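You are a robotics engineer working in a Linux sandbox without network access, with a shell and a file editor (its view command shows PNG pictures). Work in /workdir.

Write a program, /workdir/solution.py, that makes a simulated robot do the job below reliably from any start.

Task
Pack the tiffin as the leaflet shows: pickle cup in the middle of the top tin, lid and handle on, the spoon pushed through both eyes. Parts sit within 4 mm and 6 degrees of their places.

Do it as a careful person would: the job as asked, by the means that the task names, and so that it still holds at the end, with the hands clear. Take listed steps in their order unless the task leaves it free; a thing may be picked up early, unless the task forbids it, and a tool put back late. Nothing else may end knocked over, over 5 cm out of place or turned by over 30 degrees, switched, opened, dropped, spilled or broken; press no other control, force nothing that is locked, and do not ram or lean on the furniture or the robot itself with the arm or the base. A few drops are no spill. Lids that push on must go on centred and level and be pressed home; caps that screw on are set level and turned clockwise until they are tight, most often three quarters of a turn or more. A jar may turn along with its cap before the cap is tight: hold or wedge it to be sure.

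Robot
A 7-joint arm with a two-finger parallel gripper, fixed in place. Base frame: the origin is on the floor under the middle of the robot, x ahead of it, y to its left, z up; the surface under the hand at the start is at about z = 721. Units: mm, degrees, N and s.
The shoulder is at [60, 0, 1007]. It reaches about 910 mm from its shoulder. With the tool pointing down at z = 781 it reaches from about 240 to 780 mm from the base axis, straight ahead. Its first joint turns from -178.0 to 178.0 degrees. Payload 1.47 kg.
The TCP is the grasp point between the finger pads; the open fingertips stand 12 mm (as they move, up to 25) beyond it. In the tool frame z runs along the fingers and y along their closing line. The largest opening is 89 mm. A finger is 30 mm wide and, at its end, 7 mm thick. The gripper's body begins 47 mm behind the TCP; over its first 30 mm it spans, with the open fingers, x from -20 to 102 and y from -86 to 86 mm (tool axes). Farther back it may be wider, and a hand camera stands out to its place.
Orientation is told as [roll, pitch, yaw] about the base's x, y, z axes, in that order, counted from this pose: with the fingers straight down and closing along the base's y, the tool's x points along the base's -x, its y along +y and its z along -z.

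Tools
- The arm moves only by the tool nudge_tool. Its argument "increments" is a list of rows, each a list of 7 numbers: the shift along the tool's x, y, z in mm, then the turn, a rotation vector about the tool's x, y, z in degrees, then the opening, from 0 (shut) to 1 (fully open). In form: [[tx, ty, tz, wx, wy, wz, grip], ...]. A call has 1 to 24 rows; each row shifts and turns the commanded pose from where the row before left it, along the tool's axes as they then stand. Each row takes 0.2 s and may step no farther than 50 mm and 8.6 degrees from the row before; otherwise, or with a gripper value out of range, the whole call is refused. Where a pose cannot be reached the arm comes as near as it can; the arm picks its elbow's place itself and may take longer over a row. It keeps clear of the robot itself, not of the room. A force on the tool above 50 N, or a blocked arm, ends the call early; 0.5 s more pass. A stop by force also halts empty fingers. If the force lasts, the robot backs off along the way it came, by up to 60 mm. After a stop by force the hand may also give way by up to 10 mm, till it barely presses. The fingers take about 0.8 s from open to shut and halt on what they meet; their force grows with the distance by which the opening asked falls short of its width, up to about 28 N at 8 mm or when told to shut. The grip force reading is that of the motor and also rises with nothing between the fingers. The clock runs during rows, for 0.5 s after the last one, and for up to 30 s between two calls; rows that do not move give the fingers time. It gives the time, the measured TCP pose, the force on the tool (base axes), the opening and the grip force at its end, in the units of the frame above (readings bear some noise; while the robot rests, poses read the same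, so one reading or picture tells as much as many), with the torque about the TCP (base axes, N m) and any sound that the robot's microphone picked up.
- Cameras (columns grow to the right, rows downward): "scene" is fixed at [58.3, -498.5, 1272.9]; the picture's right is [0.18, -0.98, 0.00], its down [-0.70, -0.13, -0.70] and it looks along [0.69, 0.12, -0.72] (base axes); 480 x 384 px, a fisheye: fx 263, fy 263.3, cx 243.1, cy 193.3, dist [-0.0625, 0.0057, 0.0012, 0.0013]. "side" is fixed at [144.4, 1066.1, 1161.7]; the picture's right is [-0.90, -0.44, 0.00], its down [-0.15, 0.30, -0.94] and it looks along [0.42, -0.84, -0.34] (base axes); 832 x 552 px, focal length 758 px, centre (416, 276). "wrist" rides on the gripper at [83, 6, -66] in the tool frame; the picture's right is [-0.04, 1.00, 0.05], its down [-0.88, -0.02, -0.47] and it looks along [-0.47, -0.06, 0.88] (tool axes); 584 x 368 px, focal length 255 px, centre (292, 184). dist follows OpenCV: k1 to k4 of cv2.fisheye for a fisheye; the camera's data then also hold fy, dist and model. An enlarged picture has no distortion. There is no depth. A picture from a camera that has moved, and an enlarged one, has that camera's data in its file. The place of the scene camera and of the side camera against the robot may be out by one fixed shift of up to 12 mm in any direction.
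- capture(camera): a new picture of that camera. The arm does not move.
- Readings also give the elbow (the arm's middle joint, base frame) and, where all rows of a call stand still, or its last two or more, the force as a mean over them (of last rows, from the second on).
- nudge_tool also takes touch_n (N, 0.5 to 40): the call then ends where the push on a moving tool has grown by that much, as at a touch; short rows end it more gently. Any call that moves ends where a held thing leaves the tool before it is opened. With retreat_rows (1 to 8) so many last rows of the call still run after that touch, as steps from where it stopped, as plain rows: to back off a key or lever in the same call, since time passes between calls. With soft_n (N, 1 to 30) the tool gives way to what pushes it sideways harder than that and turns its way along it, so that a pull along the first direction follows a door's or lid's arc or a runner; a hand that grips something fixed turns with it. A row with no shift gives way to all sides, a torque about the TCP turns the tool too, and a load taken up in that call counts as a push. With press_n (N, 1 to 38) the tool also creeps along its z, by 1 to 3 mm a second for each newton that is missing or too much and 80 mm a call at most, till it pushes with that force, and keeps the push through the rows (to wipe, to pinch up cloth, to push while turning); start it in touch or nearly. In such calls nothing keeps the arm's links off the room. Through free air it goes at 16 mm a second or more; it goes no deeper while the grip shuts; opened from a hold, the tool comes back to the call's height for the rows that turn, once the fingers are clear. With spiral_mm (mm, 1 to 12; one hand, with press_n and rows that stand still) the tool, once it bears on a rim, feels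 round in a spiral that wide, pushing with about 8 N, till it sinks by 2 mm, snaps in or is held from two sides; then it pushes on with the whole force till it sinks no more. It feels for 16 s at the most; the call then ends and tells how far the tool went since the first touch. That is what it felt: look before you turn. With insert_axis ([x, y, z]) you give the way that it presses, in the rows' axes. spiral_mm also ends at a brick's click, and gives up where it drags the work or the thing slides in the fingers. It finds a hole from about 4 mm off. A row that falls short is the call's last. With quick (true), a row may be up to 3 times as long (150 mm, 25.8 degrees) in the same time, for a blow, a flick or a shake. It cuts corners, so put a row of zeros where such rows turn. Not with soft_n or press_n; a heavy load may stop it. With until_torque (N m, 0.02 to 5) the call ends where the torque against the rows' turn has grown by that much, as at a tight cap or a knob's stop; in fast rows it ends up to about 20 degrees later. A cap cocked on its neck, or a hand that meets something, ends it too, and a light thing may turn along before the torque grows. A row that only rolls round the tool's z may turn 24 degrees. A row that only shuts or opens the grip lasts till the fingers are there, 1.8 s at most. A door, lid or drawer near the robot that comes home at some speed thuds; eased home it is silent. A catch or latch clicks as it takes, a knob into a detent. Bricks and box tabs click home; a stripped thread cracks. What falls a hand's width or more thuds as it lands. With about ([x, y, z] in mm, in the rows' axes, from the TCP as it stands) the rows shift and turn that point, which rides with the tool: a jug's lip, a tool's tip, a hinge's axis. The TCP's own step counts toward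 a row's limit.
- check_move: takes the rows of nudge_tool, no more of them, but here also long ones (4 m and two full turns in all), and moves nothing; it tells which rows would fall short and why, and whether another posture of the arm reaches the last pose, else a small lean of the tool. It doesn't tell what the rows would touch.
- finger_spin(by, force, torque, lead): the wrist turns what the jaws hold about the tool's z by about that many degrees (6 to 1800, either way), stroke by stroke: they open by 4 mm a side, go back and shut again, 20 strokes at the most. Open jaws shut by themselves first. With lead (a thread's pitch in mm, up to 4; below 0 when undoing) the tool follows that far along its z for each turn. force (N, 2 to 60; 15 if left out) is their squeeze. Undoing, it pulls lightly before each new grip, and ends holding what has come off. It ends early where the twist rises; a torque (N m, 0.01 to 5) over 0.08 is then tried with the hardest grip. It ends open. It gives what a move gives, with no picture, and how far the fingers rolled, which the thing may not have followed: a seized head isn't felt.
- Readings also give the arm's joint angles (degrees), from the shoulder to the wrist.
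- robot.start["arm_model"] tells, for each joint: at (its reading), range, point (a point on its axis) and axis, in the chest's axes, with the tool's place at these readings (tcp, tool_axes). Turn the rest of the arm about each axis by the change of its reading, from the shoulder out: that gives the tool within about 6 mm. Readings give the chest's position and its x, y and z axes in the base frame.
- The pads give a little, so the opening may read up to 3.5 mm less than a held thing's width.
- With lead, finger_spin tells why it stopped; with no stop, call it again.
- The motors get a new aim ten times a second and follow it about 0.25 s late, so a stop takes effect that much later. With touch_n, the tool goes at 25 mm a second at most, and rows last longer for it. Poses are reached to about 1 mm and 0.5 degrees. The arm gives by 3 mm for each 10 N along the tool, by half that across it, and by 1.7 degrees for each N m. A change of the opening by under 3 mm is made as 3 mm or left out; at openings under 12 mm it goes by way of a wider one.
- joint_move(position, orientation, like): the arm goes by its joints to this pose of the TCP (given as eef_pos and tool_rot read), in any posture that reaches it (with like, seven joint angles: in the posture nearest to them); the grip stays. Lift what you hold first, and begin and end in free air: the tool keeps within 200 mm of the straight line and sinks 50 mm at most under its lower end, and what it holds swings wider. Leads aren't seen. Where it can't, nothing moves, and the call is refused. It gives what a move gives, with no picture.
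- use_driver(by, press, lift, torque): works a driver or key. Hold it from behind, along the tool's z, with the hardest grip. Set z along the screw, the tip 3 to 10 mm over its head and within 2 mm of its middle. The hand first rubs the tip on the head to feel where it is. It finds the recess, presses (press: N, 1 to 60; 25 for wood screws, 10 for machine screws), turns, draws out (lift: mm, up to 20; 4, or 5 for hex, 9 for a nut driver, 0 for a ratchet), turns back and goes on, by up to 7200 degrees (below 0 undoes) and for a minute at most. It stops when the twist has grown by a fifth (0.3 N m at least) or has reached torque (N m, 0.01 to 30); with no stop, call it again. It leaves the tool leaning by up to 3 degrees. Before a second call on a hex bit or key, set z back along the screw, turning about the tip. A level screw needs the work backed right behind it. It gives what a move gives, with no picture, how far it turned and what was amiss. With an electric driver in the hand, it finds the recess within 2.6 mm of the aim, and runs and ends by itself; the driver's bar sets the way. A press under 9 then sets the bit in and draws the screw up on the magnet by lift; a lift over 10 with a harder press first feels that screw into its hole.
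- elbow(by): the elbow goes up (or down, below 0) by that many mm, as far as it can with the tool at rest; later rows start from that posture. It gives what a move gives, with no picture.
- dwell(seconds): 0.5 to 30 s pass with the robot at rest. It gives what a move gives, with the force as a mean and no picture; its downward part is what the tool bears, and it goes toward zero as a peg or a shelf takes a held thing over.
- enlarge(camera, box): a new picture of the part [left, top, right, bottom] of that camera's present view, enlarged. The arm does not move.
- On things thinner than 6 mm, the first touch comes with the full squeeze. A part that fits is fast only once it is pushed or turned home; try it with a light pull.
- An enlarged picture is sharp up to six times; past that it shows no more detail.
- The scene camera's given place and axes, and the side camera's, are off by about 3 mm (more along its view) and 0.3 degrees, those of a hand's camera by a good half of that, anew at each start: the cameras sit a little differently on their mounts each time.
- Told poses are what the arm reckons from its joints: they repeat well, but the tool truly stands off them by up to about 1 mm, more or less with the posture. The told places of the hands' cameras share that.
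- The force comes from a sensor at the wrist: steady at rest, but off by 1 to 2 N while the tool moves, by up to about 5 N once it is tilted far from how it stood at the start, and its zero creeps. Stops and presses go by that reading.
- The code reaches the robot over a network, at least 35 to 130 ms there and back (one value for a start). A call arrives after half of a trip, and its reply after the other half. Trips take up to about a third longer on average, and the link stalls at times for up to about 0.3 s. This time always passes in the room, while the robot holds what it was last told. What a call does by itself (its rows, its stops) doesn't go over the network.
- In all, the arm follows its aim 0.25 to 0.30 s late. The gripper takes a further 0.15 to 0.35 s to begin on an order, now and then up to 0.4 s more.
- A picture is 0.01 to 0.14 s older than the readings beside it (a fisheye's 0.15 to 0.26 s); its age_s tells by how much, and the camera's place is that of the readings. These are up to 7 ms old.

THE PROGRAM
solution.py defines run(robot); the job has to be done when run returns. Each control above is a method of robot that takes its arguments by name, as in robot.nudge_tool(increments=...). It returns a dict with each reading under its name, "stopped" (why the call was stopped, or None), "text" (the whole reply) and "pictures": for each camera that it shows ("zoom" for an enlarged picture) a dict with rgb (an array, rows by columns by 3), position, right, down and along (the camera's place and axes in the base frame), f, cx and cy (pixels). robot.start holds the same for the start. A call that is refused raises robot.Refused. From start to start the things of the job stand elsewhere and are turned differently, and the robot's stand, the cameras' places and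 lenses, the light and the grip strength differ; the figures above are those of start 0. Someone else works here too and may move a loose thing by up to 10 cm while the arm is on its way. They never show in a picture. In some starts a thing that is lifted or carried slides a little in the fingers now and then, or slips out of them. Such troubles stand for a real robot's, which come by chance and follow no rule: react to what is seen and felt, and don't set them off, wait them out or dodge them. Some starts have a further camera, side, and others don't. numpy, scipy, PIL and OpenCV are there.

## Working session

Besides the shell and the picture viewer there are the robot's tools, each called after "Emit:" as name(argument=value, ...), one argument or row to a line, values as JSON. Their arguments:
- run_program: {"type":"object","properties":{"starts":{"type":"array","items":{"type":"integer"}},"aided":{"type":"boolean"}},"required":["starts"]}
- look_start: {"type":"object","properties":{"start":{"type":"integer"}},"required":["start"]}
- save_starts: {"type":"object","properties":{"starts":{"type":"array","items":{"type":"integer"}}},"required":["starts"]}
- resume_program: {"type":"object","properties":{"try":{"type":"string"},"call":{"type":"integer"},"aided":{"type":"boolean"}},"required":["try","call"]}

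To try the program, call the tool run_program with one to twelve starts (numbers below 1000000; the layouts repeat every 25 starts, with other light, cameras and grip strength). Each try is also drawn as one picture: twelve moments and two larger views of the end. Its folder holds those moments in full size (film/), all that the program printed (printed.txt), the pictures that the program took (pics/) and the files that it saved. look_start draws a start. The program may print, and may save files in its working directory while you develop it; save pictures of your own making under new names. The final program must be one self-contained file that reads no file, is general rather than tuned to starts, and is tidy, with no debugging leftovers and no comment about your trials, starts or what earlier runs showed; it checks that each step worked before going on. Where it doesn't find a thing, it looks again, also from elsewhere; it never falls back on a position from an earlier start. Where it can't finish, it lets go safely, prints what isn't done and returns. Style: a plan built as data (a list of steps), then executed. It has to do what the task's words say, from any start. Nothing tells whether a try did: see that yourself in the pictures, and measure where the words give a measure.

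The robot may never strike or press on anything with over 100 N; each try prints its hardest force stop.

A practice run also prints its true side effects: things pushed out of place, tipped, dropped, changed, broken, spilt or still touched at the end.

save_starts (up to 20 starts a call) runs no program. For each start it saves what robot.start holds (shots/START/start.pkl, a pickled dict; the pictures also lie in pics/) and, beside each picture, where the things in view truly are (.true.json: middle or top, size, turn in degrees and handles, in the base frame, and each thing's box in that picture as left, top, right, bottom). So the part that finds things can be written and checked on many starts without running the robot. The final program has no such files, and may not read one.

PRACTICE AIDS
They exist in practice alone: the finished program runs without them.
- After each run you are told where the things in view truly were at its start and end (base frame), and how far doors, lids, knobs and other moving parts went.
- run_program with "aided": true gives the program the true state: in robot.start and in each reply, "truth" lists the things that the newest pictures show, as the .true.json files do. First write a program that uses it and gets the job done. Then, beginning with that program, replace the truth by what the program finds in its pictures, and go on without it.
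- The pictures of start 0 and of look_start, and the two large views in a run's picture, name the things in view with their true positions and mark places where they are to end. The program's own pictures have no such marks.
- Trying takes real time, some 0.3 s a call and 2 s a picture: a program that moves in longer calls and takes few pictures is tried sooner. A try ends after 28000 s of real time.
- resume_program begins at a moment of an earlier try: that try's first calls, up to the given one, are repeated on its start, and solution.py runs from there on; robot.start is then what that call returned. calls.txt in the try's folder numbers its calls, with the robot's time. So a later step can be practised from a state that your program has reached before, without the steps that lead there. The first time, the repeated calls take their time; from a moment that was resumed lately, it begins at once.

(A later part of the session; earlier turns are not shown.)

```bash
cd /workdir && ls && wc -l src/*.py dev/log.py && cat src/a_geo.py src/b_arm.py
```

```text
dev
ls_shots.py
mont.py
pics
runs
shots
solution.py
src
start0
v
   84 src/a_geo.py
  164 src/b_arm.py
  164 src/c_shapes.py
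  355 src/d_vision.py
   88 src/e_world.py
  432 src/f_skills.py
   71 src/g_spoon.py
   40 src/h_plan.py
   47 dev/log.py
 1445 total
"""Pack the tiffin: three tins, pickle cup, lid, handle and locking spoon.

Lengths are mm, angles degrees, forces N. Poses are 4 x 4 matrices in the base frame.
"""
from dataclasses import dataclass
from functools import lru_cache
from itertools import product

import cv2
import numpy as np
from scipy import ndimage
from scipy.spatial.transform import Rotation

# ---------------------------------------------------------------- geometry

UP = np.array([0.0, 0.0, 1.0])


def shift(x=0.0, y=0.0, z=0.0):
    pose = np.eye(4)
    pose[:3, 3] = x, y, z
    return pose


def turn(x=0.0, y=0.0, z=0.0):
    """The pose that turns by a rotation vector."""
    pose = np.eye(4)
    pose[:3, :3] = cv2.Rodrigues(np.radians([x, y, z]))[0]
    return pose


def inverse(pose):
    return np.linalg.inv(pose)


def carry(pose, points):
    """Points given in a pose's own axes, in the axes of its parent."""
    return np.asarray(points, float) @ pose[:3, :3].T + pose[:3, 3]


def nudged(pose, delta):
    """A pose shifted and turned along its own axes by six numbers."""
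    return pose @ shift(*delta[:3]) @ turn(*delta[3:])


def difference(a, b):
    """The six numbers that nudge pose a to pose b."""
    step = inverse(a) @ b
    return np.r_[step[:3, 3], Rotation.from_matrix(step[:3, :3]).as_rotvec(degrees=True)]


def length(vector):
    return float(np.linalg.norm(vector))


def unit(vectors):
    return vectors / (np.linalg.norm(vectors, axis=-1, keepdims=True) + 1e-9)


def heading(vector):
    return float(np.degrees(np.arctan2(vector[1], vector[0])))


def toward(angle):
    return np.array([np.cos(np.radians(angle)), np.sin(np.radians(angle)), 0.0])


def wrap(angle, period=360.0):
    return (angle + period / 2) % period - period / 2


def tilt_of(pose):
    return float(np.degrees(np.arccos(min(1.0, abs(pose[2, 2])))))


def upright(pose):
    """The level pose with the same place and heading."""
    return shift(*pose[:3, 3]) @ turn(z=heading(pose[:3, 0]))


class Trouble(Exception):
    """A step did not work as it should."""


# ---------------------------------------------------------------- arm

SHOULDER = np.array([60.0, 0.0, 1007.0])
UPPER_ARM, FOREARM = 297.7, 351.2
WRIST_BACK, WRIST_ASIDE = 247.0, 76.0   # the wrist joint, behind the TCP and off the tool's axis
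FULL_STRETCH = 644.0                    # from the shoulder to the wrist joint
FULL_OPENING = 88.8
DOWN = turn(y=180)                      # the tool's axes with the fingers straight down


def wrist_of(pose):
    """The wrist joint, and the direction from it to the tool's axis, with the elbow up."""
    axis = pose[:3, 2]
    behind = pose[:3, 3] - WRIST_BACK * axis
    away = behind - SHOULDER
    outward = unit(away - (away @ axis) * axis)
    return behind - WRIST_ASIDE * outward, outward


def spin_of(pose):
    """The last joint's angle: 0 with the camera on the side away from the robot."""
    outward = wrist_of(pose)[1]
    return -heading(outward @ pose[:3, :3])


def stretch_of(pose):
    return length(wrist_of(pose)[0] - SHOULDER)


def strain(pose):
    """How awkward a pose is for the arm."""
    stretch, spin = stretch_of(pose), abs(spin_of(pose))
    if not 200 < stretch < FULL_STRETCH or spin > 163:
        return np.inf
    return 0.3 * max(0, stretch - 620, 280 - stretch) + 0.01 * spin + 0.1 * max(0, spin - 130) + 0.3 * tilt_of(pose)


def within_reach(pose):
    """The pose, drawn toward the robot as far as is needed to reach it."""
    for _ in range(100):
        if stretch_of(pose) > FULL_STRETCH:
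            pose = shift(*-3 * toward(heading(pose[:3, 3] - SHOULDER))) @ pose
    return pose


def forearm_points(pose):
    """Points on the underside and the flanks of the wrist and the forearm."""
    wrist = wrist_of(pose)[0]
    stretch, back = length(SHOULDER - wrist), unit(SHOULDER - wrist)
    bend = np.arccos(np.clip((stretch ** 2 + FOREARM ** 2 - UPPER_ARM ** 2) / (2 * stretch * FOREARM), -1, 1))
    aside = unit(np.cross(back, UP))
    along = np.cos(bend) * back + np.sin(bend) * np.cross(aside, back)
    spine = np.vstack([np.linspace(carry(pose, -WRIST_BACK * UP), wrist, 8), np.linspace(wrist, wrist + 250 * along, 25)])
    return np.vstack([spine + 52 * (np.sin(angle) * aside - np.cos(angle) * UP) for angle in np.linspace(-1.6, 1.6, 15)])


def to_polar(pose):
    """Bearing, radius, height, spin and lean: moves that are straight in these suit the joints."""
    offset = pose[:3, 3] - SHOULDER
    bearing = heading(offset)
    local = turn(z=-bearing) @ pose
    axis = np.cross(-UP, local[:3, 2])
    lean = unit(axis) * np.degrees(np.arcsin(min(1.0, length(axis))))
    spin = -heading((turn(*-lean) @ local)[:3, 0])
    return np.array([bearing, length(offset[:2]), pose[2, 3], spin, lean[0], lean[1]])


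def from_polar(polar):
    bearing, radius, height, spin, lean_x, lean_y = polar
    return (shift(*SHOULDER[:2]) @ turn(z=bearing) @ shift(radius, 0, height)
            @ turn(lean_x, lean_y) @ turn(z=180 - spin) @ DOWN)


class Arm:
    """Moves to absolute poses, on top of the robot's relative rows."""

    def __init__(self, robot):
        self.robot = robot
        self.note(robot.start)
        self.aim = self.pose
        self.grip = min(1.0, self.opening / FULL_OPENING)

    def note(self, reply):
        self.reply = reply
        self.pose = shift(*reply["eef_pos"])
        self.pose[:3, :3] = Rotation.from_euler("xyz", reply["tool_rot"], degrees=True).as_matrix() @ DOWN[:3, :3]
        self.opening = reply["opening"]

    def follow(self, poses, **options):
        """Go through poses, a row each. False if a touch that was asked for ended the move."""
        for first in range(0, len(poses), 24):
            chain = [self.aim] + poses[first:first + 24]
            rows = [[*difference(a, b).round(4).tolist(), self.grip] for a, b in zip(chain, chain[1:])]
            self.note(self.robot.nudge_tool(increments=rows, **options))
            self.aim = chain[-1]
            stop = self.reply["stopped"] or ("out of reach" if "out of reach" in self.reply["text"] else None)
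            if stop:
                self.aim = self.pose
                if "as was asked" in stop:
                    return False
                raise Trouble(stop)
        return True

    def line(self, goal, step=20.0, **options):
        """Move straight, by step mm a row."""
        delta = difference(self.aim, goal)
        rows = int(max(length(delta[:3]) / step, length(delta[3:]) / 6)) + 1
        return self.follow([nudged(self.aim, delta * (k + 1) / rows) for k in range(rows)] + [goal], **options)

    def way(self, start, goal):
        """Poses that lead round the robot, easing in and out, without passing the last joint's end."""
        start, end = to_polar(start), to_polar(goal)
        joint = self.reply["joint angles"][6]
        start[3] = joint + wrap(start[3] - joint)
        for rows in range(2, 200):
            shares = np.interp(np.arange(rows + 1) / rows, [0, 0.15, 0.85, 1], [0, 0.09, 0.91, 1])
            poses = [from_polar(start + (end - start) * share) for share in shares]
            steps = [difference(a, b) for a, b in zip(poses, poses[1:])]
            if all(length(step[:3]) < 35 and length(step[3:]) < 8 for step in steps):
                break
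        return poses[1:] + [goal]

    def swing(self, goal):
        self.follow(self.way(self.aim, goal))

    def rest(self, pose=None):
        """Stand still, after a small step to pose if one is given; gives the force on the tool."""
        self.follow([self.aim if pose is None else pose] * 4)
        return np.array(self.reply.get("mean force", self.reply["contact_force"]))

    def feel(self, goal, limit, careful=8.0, stride=1.2):
        """Go straight to goal, unless a push of limit N is met: gives that push, else None.

        The force is only exact at rest, so the last careful mm, and what follows any hint of a
        touch, are taken in strides with a rest after each.
        """
        zero, strides = self.rest(), 0
        while True:
            delta = difference(self.aim, goal)
            left = length(delta[:3])
            if left < 0.05:
                return None
            if strides <= 0 and left > careful + stride:
                if not self.line(nudged(self.aim, delta * (1 - careful / left)), step=4, touch_n=max(limit, 2.0)):
                    strides = 3 + limit / stride
                continue
            strides -= 1
            push = self.rest(nudged(self.aim, delta * min(1.0, stride / left, 5 / (length(delta[3:]) + 1e-6)))) - zero
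            if length(push) > limit:
                return push

    def jaws(self, opening):
        self.grip = float(np.clip(opening / FULL_OPENING, 0, 1))
        self.rest()

    def unwind(self, goal):
        """Go by the joints into the plain elbow-up posture."""
        angles = Rotation.from_matrix((goal @ DOWN)[:3, :3]).as_euler("xyz", degrees=True)
        like = [to_polar(goal)[0], 0, 0, 90, 0, 90, spin_of(goal)]
        self.note(self.robot.joint_move(position=goal[:3, 3].tolist(), orientation=angles.tolist(),
                                        like=[float(a) for a in like]))
        self.aim = goal if length(difference(self.pose, goal)) < 3 else self.pose
```

```bash
cd /workdir && cat src/c_shapes.py src/d_vision.py
```

```text
# ---------------------------------------------------------------- shapes
# A solid is a convex body, as rows of planes (normal, offset). Edges are rows of (point, tangent,
# sign); with sign 1 the side to the tangent's left, seen from above, is bright steel, and with
# sign 0 either side may be the brighter one.


def box(xs, ys, zs):
    low, high = np.array([sorted(xs), sorted(ys), sorted(zs)]).T
    return np.c_[np.vstack([np.eye(3), -np.eye(3)]), np.r_[high, -low]]


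def drum(radius, bottom, top):
    sides = [[*toward(angle), radius] for angle in range(0, 360, 20)]
    return np.array(sides + [[0, 0, 1, top], [0, 0, -1, -bottom]])


def path(corners, sign=0, gap=2.0):
    edges = []
    for a, b in zip(np.array(corners[:-1], float), np.array(corners[1:], float)):
        count = max(1, round(length(b - a) / gap))
        edges += [[*(a + (b - a) * (k + 0.5) / count), *unit(b - a), sign] for k in range(count)]
    return np.array(edges)


def outline(corners, z, sign=0, gap=2.0):
    return path([(x, y, z) for x, y in corners + corners[:1]], sign, gap)


def oblong(xs, ys, z, sign=0, gap=2.0):
    (x0, x1), (y0, y1) = sorted(xs), sorted(ys)
    return outline([(x0, y0), (x1, y0), (x1, y1), (x0, y1)], z, sign, gap)


def oval(x, along, across, z, sign, angles):
    c, s = np.cos(np.radians(angles)), np.sin(np.radians(angles))
    tangents = unit(np.c_[-along * s, across * c, 0 * c])
    return np.c_[x + along * c, across * s, z + 0 * c, tangents, sign + 0 * c]


def ring(radius, z, sign):
    return oval(0, radius, radius, z, sign, np.arange(0, 360, 4 if radius > 30 else 8))


@dataclass(eq=False)
class Shape:
    edges: np.ndarray
    solids: list
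    levels: tuple           # heights over the table at which its flat outline is looked for
    flat: np.ndarray        # the edges of that outline
    period: float = 0.0     # the turn after which it looks the same; 0 if it is round
    proof: float = 0.55     # the share of its edges that must be matched to take it as seen

    @property
    def top(self):
        return max(solid[solid[:, 2].argmax(), 3] for solid in self.solids)


TIN_RADIUS, TIN_WALL, TIN_HEIGHT = 50.0, 3.0, 48.0
POST_X, POST_TOP, EYE_Z = 53.5, 176.0, 164.5     # the frame's two posts stand on its x axis
BAR_Z, BLADE, BLADE_THICKNESS = 50.0, 126.5, 2.5


def tin_shape():
    rim = np.vstack([ring(TIN_RADIUS, 47, 1), ring(TIN_RADIUS - TIN_WALL, 47, -1)])
    return Shape(rim, [drum(TIN_RADIUS - 0.8, 0, 46.5)], (47,), rim)


def cup_shape():
    rim = np.vstack([ring(20, 25.3, 1), ring(17.7, 25.3, -1)])
    return Shape(rim, [drum(19.7, 0, 25)], (25.3,), rim)


def lid_shape():
    edge = ring(50, 8, 1)
    return Shape(np.vstack([edge, ring(13, 26.5, -1)]), [drum(49, 0, 7.5), drum(12.5, 6, 26)], (8,), edge)


def frame_shape():
    foot = ring(51, 8, 1)
    edges, solids = [foot], [drum(50, 0, 7.5)]
    for side in (-1, 1):
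        faces = side * (POST_X - 1.5), side * (POST_X + 1.5)
        for x in faces:
            edges += [path([(x, y, 10), (x, y, 150)], gap=5) for y in (-9, 9)]
            edges.append(path([(x, -9, 150), (x, -9, 170), (x, -4, POST_TOP), (x, 4, POST_TOP),
                               (x, 9, 170), (x, 9, 150)], gap=1.2))
            edges.append(path([(x, -5.3, 161), (x, -5.3, 168), (x, 5.3, 168), (x, 5.3, 161),
                               (x, -5.3, 161)], gap=1.5))
        edges += [path([(x, y, POST_TOP) for x in faces], gap=1) for y in (-4, 4)]
        taper = [[0, y * 0.768, 0.64, 115.7] for y in (-1, 1)]
        solids += [box(faces, (-9, 9), (0, 161)), np.vstack([box(faces, (-9, 9), (168, POST_TOP)), taper]),
                   box(faces, (-9, -5.3), (160, 169)), box(faces, (5.3, 9), (160, 169))]
    return Shape(np.vstack(edges), solids, (8,), foot, 180, 0.45)


def handle_shape():
    slots = [oblong((side * 50.5, side * 56.5), (-10.3, 10.3), 4, -1, 1.3) for side in (-1, 1)]
    plate = np.vstack([oblong((-62.5, 62.5), (-15, 15), 4, 1)] + slots)
    bar = drum(8, -45, 45)[:, [2, 1, 0, 3]]
    bar[:, 3] += BAR_Z * bar[:, 2]
    return Shape(plate, [box((-62.5, 62.5), (-15, 15), (0, 3.9)), bar], (4,), plate, 180, 0.66)


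def spoon_shape():
    """Origin: on the top face, where the blade leaves the shoulder; x runs to the tip."""
    half = [(-22, 7.2), (0, 7.2), (0, 3.4), (BLADE - 7, 3.4), (BLADE, 1.4)]
    stem = path([(x, -y, 0) for x, y in half] + [(x, y, 0) for x, y in half[::-1]], 1)
    edges = np.vstack([stem, oval(-39.5, 18, 12.5, 0, 1, np.arange(30, 331, 6))])
    solids = [box((0, BLADE), (-3.4, 3.4), (-2.4, -0.1)), box((-57.5, 0), (-12.5, 12.5), (-5, -0.1))]
    return Shape(edges, solids, (7, 20), edges, 360, 0.76)


TINS = ("green tin", "red tin", "blue tin")
SHAPES = {**dict.fromkeys(TINS, tin_shape()), "lid": lid_shape(), "frame": frame_shape(), "cup": cup_shape(),
          "handle": handle_shape(), "spoon": spoon_shape()}
POSTS = SHAPES["frame"].edges[len(SHAPES["frame"].flat):]


def fingertip(opening):
    """How far the fingertips stand beyond the TCP: the fingers swing on links as they open."""
    return float(np.interp(opening, [0, 15, 30, 45, 60, 75, 89], [24.5, 25.2, 24.9, 23.5, 21.1, 17.3, 12.1]))


def finger_boxes(opening):
    tip, pad, boxes = fingertip(opening), opening / 2, []
    for side in (-1, 1):
        boxes += [((-15, 15), (side * pad, side * (pad + 7)), (tip - 45, tip)),
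                  ((-11, 11), (side * pad, side * (pad + 14)), (tip - 45, tip - 6)),
                  ((-16, 16), (side * pad / 2, side * (pad + 24)), (-47, tip - 42)),
                  ((-8, 8), (side * pad, side * (pad * 0.7 + 56)), (-75, tip - 56))]
    return boxes


BODY_BOXES = [((-30, 34), (-62, 62), (-90, -46)), ((-38, 38), (-60, 60), (-250, -90)),
              ((-56, -30), (-20, 20), (-128, -86)),     # the box on the back
              ((30, 90), (-16, 16), (-138, -88)),       # the camera's bracket
              ((68, 124), (-28, 28), (-112, -64))]      # the camera


@lru_cache(None)
def hand_points(opening):
    """Points that fill the hand, in the tool's axes."""
    return np.array([point for xs, ys, zs in finger_boxes(opening) + BODY_BOXES
                     for point in product(np.linspace(*xs, int(np.ptp(xs) / 8) + 2),
                                          np.linspace(*ys, int(np.ptp(ys) / 8) + 2), np.linspace(*zs, 3))])


def placed(solids, pose):
    normals = [solid[:, :3] @ pose[:3, :3].T for solid in solids]
    return [np.c_[n, solid[:, 3] + n @ pose[:3, 3]] for n, solid in zip(normals, solids)]


def hidden(points, eye, solids):
    """Which points have a solid between them and the eye."""
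    covered = np.zeros(len(points), bool)
    for solid in solids:
        room = solid[:, 3] - 0.05 - points @ solid[:, :3].T
        rate = (eye - points) @ solid[:, :3].T + 1e-9
        enter = np.where(rate < 0, room / rate, 0).max(1)
        leave = np.where(rate > 0, room / rate, 1).min(1)
        covered |= enter < leave
    return covered


# ---------------------------------------------------------------- vision

GLARE = 0.5     # pixels by which the edge of bright steel usually seems to lie farther out


class View:
    """One picture of the wrist camera, with the hand as it stood."""

    def __init__(self, picture, hand, opening, correction):
        self.rgb = picture["rgb"]
        self.told = shift(*picture["position"])
        self.told[:3, :3] = np.c_[picture["right"], picture["down"], picture["along"]]
        self.pose = self.told @ correction
        self.focal = picture["f"]
        self.centre = np.array([picture["cx"], picture["cy"]]) - 0.5
        self.size = np.array(self.rgb.shape[1::-1])
        self.hand = hand
        self.fingers = placed([box(*sides) + [0, 0, 0, 1.5] for sides in finger_boxes(opening) + BODY_BOXES[:1]], hand)
        self.tones = np.log(cv2.GaussianBlur(self.rgb.astype(np.float32), (0, 0), 0.9) + 40)

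    def pixels(self, local):
        return local[..., :2] / np.maximum(local[..., 2:], 1.0) * self.focal + self.centre

    def project(self, points):
        return self.pixels(carry(inverse(self.pose), points))

    def shows(self, points, solids=()):
        pixels = self.project(points)
        seen = ((pixels > 3) & (pixels < self.size - 4)).all(1)
        seen[seen] = ~hidden(points[seen], self.pose[:3, 3], self.fingers + list(solids))
        return seen


def sample(image, pixels):
    return cv2.remap(image, pixels.astype(np.float32), None, cv2.INTER_LINEAR, borderMode=cv2.BORDER_REPLICATE)


class Probe:
    """The steps in colour that one view shows across a shape's edges, up to reach mm from them."""

    def __init__(self, shape, local, view, reach, solids):
        pose = view.pose @ local
        edges = shape.edges[view.shows(carry(pose, shape.edges[:, :3]), placed(shape.solids, pose) + solids)]
        self.view, self.points, self.signs = view, edges[:, :3], edges[:, 6]
        if not len(edges):
            return
        self.pixels = view.pixels(carry(local, self.points))
        along = unit(view.pixels(carry(local, self.points + 0.1 * edges[:, 3:6])) - self.pixels)
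        self.normals = np.c_[along[:, 1], -along[:, 0]]
        self.scale = view.focal / np.median(carry(local, self.points)[:, 2])
        half = int(reach * self.scale) + 4
        offsets = np.arange(-half, half + 1.0)
        grid = self.pixels[:, None] + offsets[:, None] * self.normals[:, None]

        def slope(direction):
            return sum(sample(view.tones, grid + (k * along + direction)[:, None])
                       - sample(view.tones, grid + (k * along - direction)[:, None]) for k in (-1.5, 0, 1.5)) / 3

        across = slope(self.normals)
        strength = np.linalg.norm(across, axis=2)
        darkest = sample(view.tones, grid).argmin(2)[..., None]
        fitting = np.take_along_axis(across, darkest, 2)[..., 0] * edges[:, 6:] >= 0
        fitting &= strength > 2 * np.linalg.norm(slope(along), axis=2)
        before, here, after = strength[:, :-2], strength[:, 1:-1], strength[:, 2:]
        peak = (here > before) & (here >= after) & fitting[:, 1:-1] & (here > 0.025)
        self.offsets = offsets[1:-1] + peak * 0.5 * (before - after) / np.minimum(before + after - 2 * here, -1e-6)
        self.weights = peak * here ** 2 / (here ** 2 + 0.12 ** 2)

    def moved(self, local):
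        """How far each edge point moves across its edge, in pixels, if the shape is at local."""
        return ((self.view.pixels(carry(local, self.points)) - self.pixels) * self.normals).sum(1)

    def hits(self, glare=0.0):
        near = np.abs(self.offsets + glare * self.signs[:, None]) < max(1.0, 0.5 * self.scale)
        return np.minimum(1.0, 4 * (self.weights * near).max(1))


def align(pairs, place, spread, reach, solids=()):
    """Fit edge models to pictures.

    pairs holds (shape, view); place(x, k) is pair k's shape in its camera's axes for the unknowns
    x, which are expected within spread of zero. Gives x and, for each pair, how well each edge
    point that should be seen is matched (0 to 1). One more unknown is kept inside: the pixels by
    which glare widens what is bright.
    """
    spread = np.r_[spread, 0.15]
    free = np.flatnonzero(spread)
    x = np.zeros(len(spread))

    def probes(within):
        found = {k: Probe(shape, place(x[:-1], k), view, within, list(solids)) for k, (shape, view) in enumerate(pairs)}
        return {k: probe for k, probe in found.items() if len(probe.points)}

    for within in (reach, max(reach / 3, 1.5), 1.2):
        found = probes(within)
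        tries = (x + 0.01 * np.eye(len(x)))[free[:-1], :-1]
        slopes = {k: np.stack([probe.moved(place(y, k)) / 0.01 for y in tries] + [-probe.signs], 1)
                  for k, probe in found.items()}
        step = np.zeros(len(free))
        for width in np.geomspace(within / 1.5, within / 4, 10):
            normal, right = np.diag(spread[free] ** -2.0), -x[free] / spread[free] ** 2
            for k, probe in found.items():
                offsets = probe.offsets + (GLARE + x[-1]) * probe.signs[:, None]
                blur = max(width * probe.scale, 0.9)
                pull = probe.weights * np.exp(-0.5 * ((offsets - (slopes[k] @ step)[:, None]) / blur) ** 2)
                total = pull.sum(1) + 1e-9
                weighted = slopes[k].T * (total / (total + 0.2) / (0.7 + 0.15 * probe.scale) ** 2)
                normal += weighted @ slopes[k]
                right += weighted @ ((pull * offsets).sum(1) / total)
            step = np.linalg.solve(normal, right)
        x[free] += step
    found = probes(1.0)
    return x[:-1], [found[k].hits(GLARE + x[-1]) if k in found else np.zeros(0) for k in range(len(pairs))]


def fit(shape, pose, views, spread, reach, solids=()):
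    """The pose near the given one that suits the views best, and the share of its edges that are seen."""
    eyes = [inverse(view.pose) for view in views]
    x, hits = align([(shape, view) for view in views], lambda x, k: eyes[k] @ nudged(pose, x), spread, reach, solids)
    hits = np.concatenate([np.zeros(0)] + hits)
    return nudged(pose, x), float(hits.sum() / max(len(hits), 40))


def edge_field(views, xs, ys, z, signed):
    """Directions of the edges that the views show on a level grid, as a mean of vectors up to 1 long."""
    grid = np.dstack([*np.meshgrid(xs, ys), np.full((len(ys), len(xs)), z)])
    total, count = np.zeros((2, len(ys), len(xs)), np.float32), np.full(grid.shape[:2], 0.2, np.float32)
    for view in views:
        coarse = grid[2::4, 2::4]
        seen = view.shows(coarse.reshape(-1, 3)).reshape(coarse.shape[:2]).astype(np.uint8)
        if not seen.any():
            continue
        seen = cv2.resize(cv2.erode(seen, None), (len(xs), len(ys)))
        coarseness = (xs[1] - xs[0]) * view.focal / (view.pose[2, 3] - z)
        tones = sample(cv2.GaussianBlur(view.tones, (0, 0), 0.5 * coarseness), view.project(grid))
        tones = tones.min(2) if signed else tones
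        dx, dy = (cv2.Sobel(tones, cv2.CV_32F, *order, scale=0.25) for order in ((1, 0), (0, 1)))
        if signed:
            total += seen * np.array([dx, dy]) / np.sqrt(dx ** 2 + dy ** 2 + 0.2 ** 2)
        else:
            doubled = np.array([dx ** 2 - dy ** 2, 2 * dx * dy]).sum(3)
            total += seen * doubled / ((dx ** 2 + dy ** 2).sum(2) + 0.12 ** 2)
        count += seen
    return total / count


def candidates(shape, views, table, middle, span, count):
    """The level poses within span of middle at which a shape's flat outline matches best."""
    cell = 1.5
    xs, ys = (np.arange(m - span, m + span, cell) for m in middle[:2])
    signed = shape.flat[:, 6].any()
    centre = shape.flat[:, :3].mean(0)
    half = int(np.linalg.norm(shape.flat[:, :3] - centre, axis=1).max() / cell) + 4
    is_round = np.ptp(np.linalg.norm(shape.flat[:, :2], axis=1)) < 5
    found = []
    for level in shape.levels:
        directions = edge_field(views, xs, ys, table + level, signed)
        for angle in [0] if is_round else np.arange(0, shape.period, 3):
            cells = np.rint(carry(turn(z=angle), shape.flat[:, :3] - centre) / cell).astype(int) + half
            tx, ty, _ = carry(turn(z=angle), shape.flat[:, 3:6]).T
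            score = 0
            for layer, values in zip(directions, np.array([-ty, tx]) * shape.flat[:, 6] if signed
                                     else (ty ** 2 - tx ** 2, -2 * tx * ty)):
                kernel = np.zeros((2 * half + 1,) * 2, np.float32)
                np.add.at(kernel, (cells[:, 1], cells[:, 0]), values / len(values))
                score = score + cv2.filter2D(layer, -1, cv2.GaussianBlur(kernel, (0, 0), 0.6),
                                             borderType=cv2.BORDER_CONSTANT)
            for _ in range(count if is_round else 2):
                _, best, _, (i, j) = cv2.minMaxLoc(score)
                found.append((best, shift(xs[i], ys[j], table + level) @ turn(z=angle) @ shift(*-centre)))
                cv2.circle(score, (i, j), 8, -1, -1)
    kept = []
    for score, pose in sorted(found, key=lambda item: -item[0]):
        if len(kept) < count and all(length(difference(other, pose)[[0, 1, 5]]) > 12 for _, other in kept):
            kept.append((score, pose))
    return kept


def stereo(view, others):
    """The points in space on which a view and its near neighbours agree."""
    columns, rows = np.meshgrid(*map(np.arange, view.size))
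    rays = np.dstack([(np.dstack([columns, rows]) - view.centre) / view.focal, np.ones(rows.shape)])
    nearness = np.linspace(1 / 2500, 1 / 130, 80)

    def detail(tones):
        return tones - 0.8 * cv2.blur(tones, (15, 15))

    own, costs = detail(view.tones), np.zeros((len(nearness), *rows.shape), np.float32)
    for other in others:
        between, theirs = inverse(other.pose) @ view.pose, detail(other.tones)
        turned = (rays @ between[:3, :3].T).astype(np.float32)
        for cost, near in zip(costs, nearness):
            pixels = other.pixels(turned + np.float32(near * between[:3, 3]))
            cost += cv2.blur(np.minimum(np.abs(sample(theirs, pixels) - own).sum(2), 0.5), (5, 5))
    best = np.clip(costs.argmin(0), 1, len(nearness) - 2)
    before, least, after = (costs[best + k, rows, columns] for k in (-1, 0, 1))
    for k in range(-3, 4):
        costs[np.clip(best + k, 0, len(nearness) - 1), rows, columns] = np.inf
    smooth = cv2.morphologyEx(best.astype(np.uint8), cv2.MORPH_GRADIENT, np.ones((3, 3))) <= 1
    sure = smooth & (least + 0.02 < 0.8 * costs.min(0)) & (least < np.minimum(before, after))
    level = best[sure] + 0.5 * (before - after)[sure] / (np.maximum(before, after) - least)[sure]
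    points = carry(view.pose, rays[sure] / np.interp(level, range(len(nearness)), nearness)[:, None])
    points = points[points[:, 2] > 600]
    for each in [view] + others:
        points = points[each.shows(points)]
    return points


def colour_at(points, normals, views):
    """The middle colour of those points that face the cameras; None if too few do."""
    colours = np.zeros((0, 3))
    for view in views:
        seen = view.shows(points) & ((unit(view.pose[:3, 3] - points) * normals).sum(1) > 0.2)
        columns, rows = np.rint(view.project(points[seen])).astype(int).T
        colours = np.vstack([colours, view.rgb[rows, columns]])
    return np.median(colours, 0) if len(colours) >= 8 else None


def looks_like(name, pose, views):
    """Whether the colours at a pose are those of the named thing."""
    def band(radius, z, facing=0):
        points = ring(radius, z, 0)[:, :3]
        normals = facing * unit(points * [1, 1, 0]) if facing else points * 0 + UP
        return np.array([carry(pose, points), normals @ pose[:3, :3].T])

    if name in TINS:
        paint = colour_at(*np.hstack([band(TIN_RADIUS, 32, 1), band(TIN_RADIUS - TIN_WALL, 37, -1)]), views)
        channel = ("red", "green", "blue").index(name.split()[0])
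        return paint is not None and paint[channel] > (1.9, 1.1, 1.1)[channel] * np.delete(paint, channel).max()
    if name == "cup":
        pickle = colour_at(*band(10, 25), views)
        return pickle is not None and pickle[0] > 1.6 * pickle[1:].max()
    if name == "lid":
        knob, steel = colour_at(*band(7, 27), views), colour_at(*band(42, 9), views)
        return knob is not None and steel is not None and knob.sum() < 0.75 * steel.sum()
    return True


def turned_to_posts(pose, views, solids):
    """The frame's pose, turned about its axis to the places where the views hint at the posts' edges."""
    fence = Shape(np.array([[*(54.2 * toward(angle) + z * UP), *UP, 0]
                            for angle in range(360) for z in range(25, 170, 12)]), [], (), np.zeros(0))
    total, count = np.zeros(180), np.ones(180)
    for view in views:
        probe = Probe(fence, inverse(view.pose) @ pose, view, 1.0, solids)
        if len(probe.points):
            angles = np.rint(np.degrees(np.arctan2(probe.points[:, 1], probe.points[:, 0]))).astype(int) % 180
            total += np.bincount(angles, probe.hits(), 180)
            count += np.bincount(angles, minlength=180)
    profile = ndimage.gaussian_filter1d(total / count, 1.2, mode="wrap")
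    pairs = profile * np.roll(profile, -19)
    peaks = np.argsort(-pairs * (pairs == ndimage.maximum_filter1d(pairs, 9, mode="wrap")))[:4]
    return [pose @ turn(z=peak + 9.5) for peak in peaks]


def sight_tins(views, table):
    """The tin rims that the views from one place show: (its name or None, pose, eye)."""
    sightings = []
    for score, pose in candidates(SHAPES[TINS[0]], views, table, views[0].hand[:3, 3], 560, 3):
        if score > 0.25:
            names = [name for name in TINS if looks_like(name, pose, views)]
            sightings.append((names[0] if names else None, pose, views[0].pose[:3, 3]))
    return sightings


def cross_sightings(sightings):
    """The poses of the named tins, at the one height at which their lines of sight meet best."""
    sightings = [sighting for sighting in sightings if sighting[0]]
    names = sorted({name for name, _, _ in sightings})
    rows, sides = [], []
    for name, pose, eye in sightings:
        rim = carry(pose, TIN_HEIGHT * UP)
        slope = (eye - rim)[:2] / (eye - rim)[2]
        rows += list(np.c_[np.eye(2, 2 * len(names), 2 * names.index(name)), -slope])
        sides += list(rim[:2] - slope * pose[2, 3])
    answer = np.linalg.lstsq(np.array(rows), np.array(sides), rcond=None)[0]
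    return {name: shift(*answer[2 * k:2 * k + 2], answer[-1]) for k, name in enumerate(names)}


def calibrate(stations, poses):
    """How the camera is off its told place, and the poses, from round things seen from many stations.

    The unknowns: the camera's error, the table's, each thing's, and the arm's at each station.
    """
    names = list(poses)
    seen = [(i, j, view) for i, name in enumerate(names) for j, views in enumerate(stations) for view in views
            if view.shows(carry(poses[name], SHAPES[name].flat[:, :3])).mean() > 0.6]

    def thing(x, i):
        return shift(*x[7 + 2 * i:9 + 2 * i], x[6]) @ poses[names[i]]

    def place(x, k):
        i, j, view = seen[k]
        slack = x[7 + 2 * len(names):].reshape(-1, 6)[j]
        return inverse(nudged(view.pose, x[:6] + slack)) @ thing(x, i)

    spread = [1.5, 1.5, 2, 0.15, 0.15, 0.15, 5] + [5, 5] * len(names) + ([0.2] * 3 + [0.02] * 3) * len(stations)
    x, _ = align([(SHAPES[names[i]], view) for i, _, view in seen], place, spread, 7)
    return nudged(np.eye(4), x[:6]), {name: thing(x, i) for i, name in enumerate(names)}


def refit(name, shape, pose, views, solids, reach=6):
    """A standing or lying thing's pose near the given one, and the share of its edges that are matched."""
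    spread = [4, 4, 6, 0.5, 6, 3] if name == "spoon" else [4, 4, 0.15, 0, 0, 3 if shape.period else 0]
    for within in (reach, 2.5):
        pose, share = fit(shape, pose, views, spread, within, solids)
    return pose, share


def search(name, shape, views, floor, middle, span, solids):
    """The best pose for a thing at the height floor and within span of middle, or None."""
    best, found = 0, None
    options = candidates(shape, views, floor, middle, span, 4)
    for score, start in options:
        if score < max(0.15, 0.6 * options[0][0]):
            break
        for pose in turned_to_posts(start, views, solids) if name == "frame" else [start]:
            pose, share = refit(name, shape, pose, views, solids)
            log('    search', name, score, share, pose[:3, 3], looks_like(name, pose, views))
            if share > shape.proof and score + share > best and looks_like(name, pose, views):
                best, found = score + share, pose
    return found


class Camera:
    """The wrist camera."""

    def __init__(self, robot, arm):
        self.robot, self.arm = robot, arm
        self.correction = np.eye(4)
        self.plain = self.shoot()
        self.mount = inverse(arm.pose) @ self.plain.told

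    def shoot(self, middle=None, zoom=1.0):
        if middle is None:
            picture = self.robot.capture(camera="wrist")["pictures"]["wrist"]
        else:
            extent = np.rint(self.plain.size / zoom)
            corner = np.clip(np.rint(middle - extent / 2), 0, self.plain.size - extent)
            part = np.r_[corner, corner + extent].astype(int).tolist()
            picture = self.robot.enlarge(camera="wrist", box=part)["pictures"]["zoom"]
        return View(picture, self.arm.pose, self.arm.opening, self.correction)

    def quarters(self):
        """The whole view, as four enlarged pictures."""
        return [self.shoot(self.plain.size * corner, 1.88) for corner in product((0, 1), repeat=2)]

    def close_up(self, points, margin=10.0):
        """An enlarged picture of points and so many mm round them."""
        local = carry(inverse(self.arm.pose @ self.mount @ self.correction), points)
        pixels, border = self.plain.pixels(local), margin * self.plain.focal / max(local[:, 2].mean(), 50)
        low, high = np.clip([pixels.min(0) - border, pixels.max(0) + border], 0, self.plain.size)
        return self.shoot((low + high) / 2, np.clip((self.plain.size / (high - low + 1)).min(), 1.05, 6))
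```

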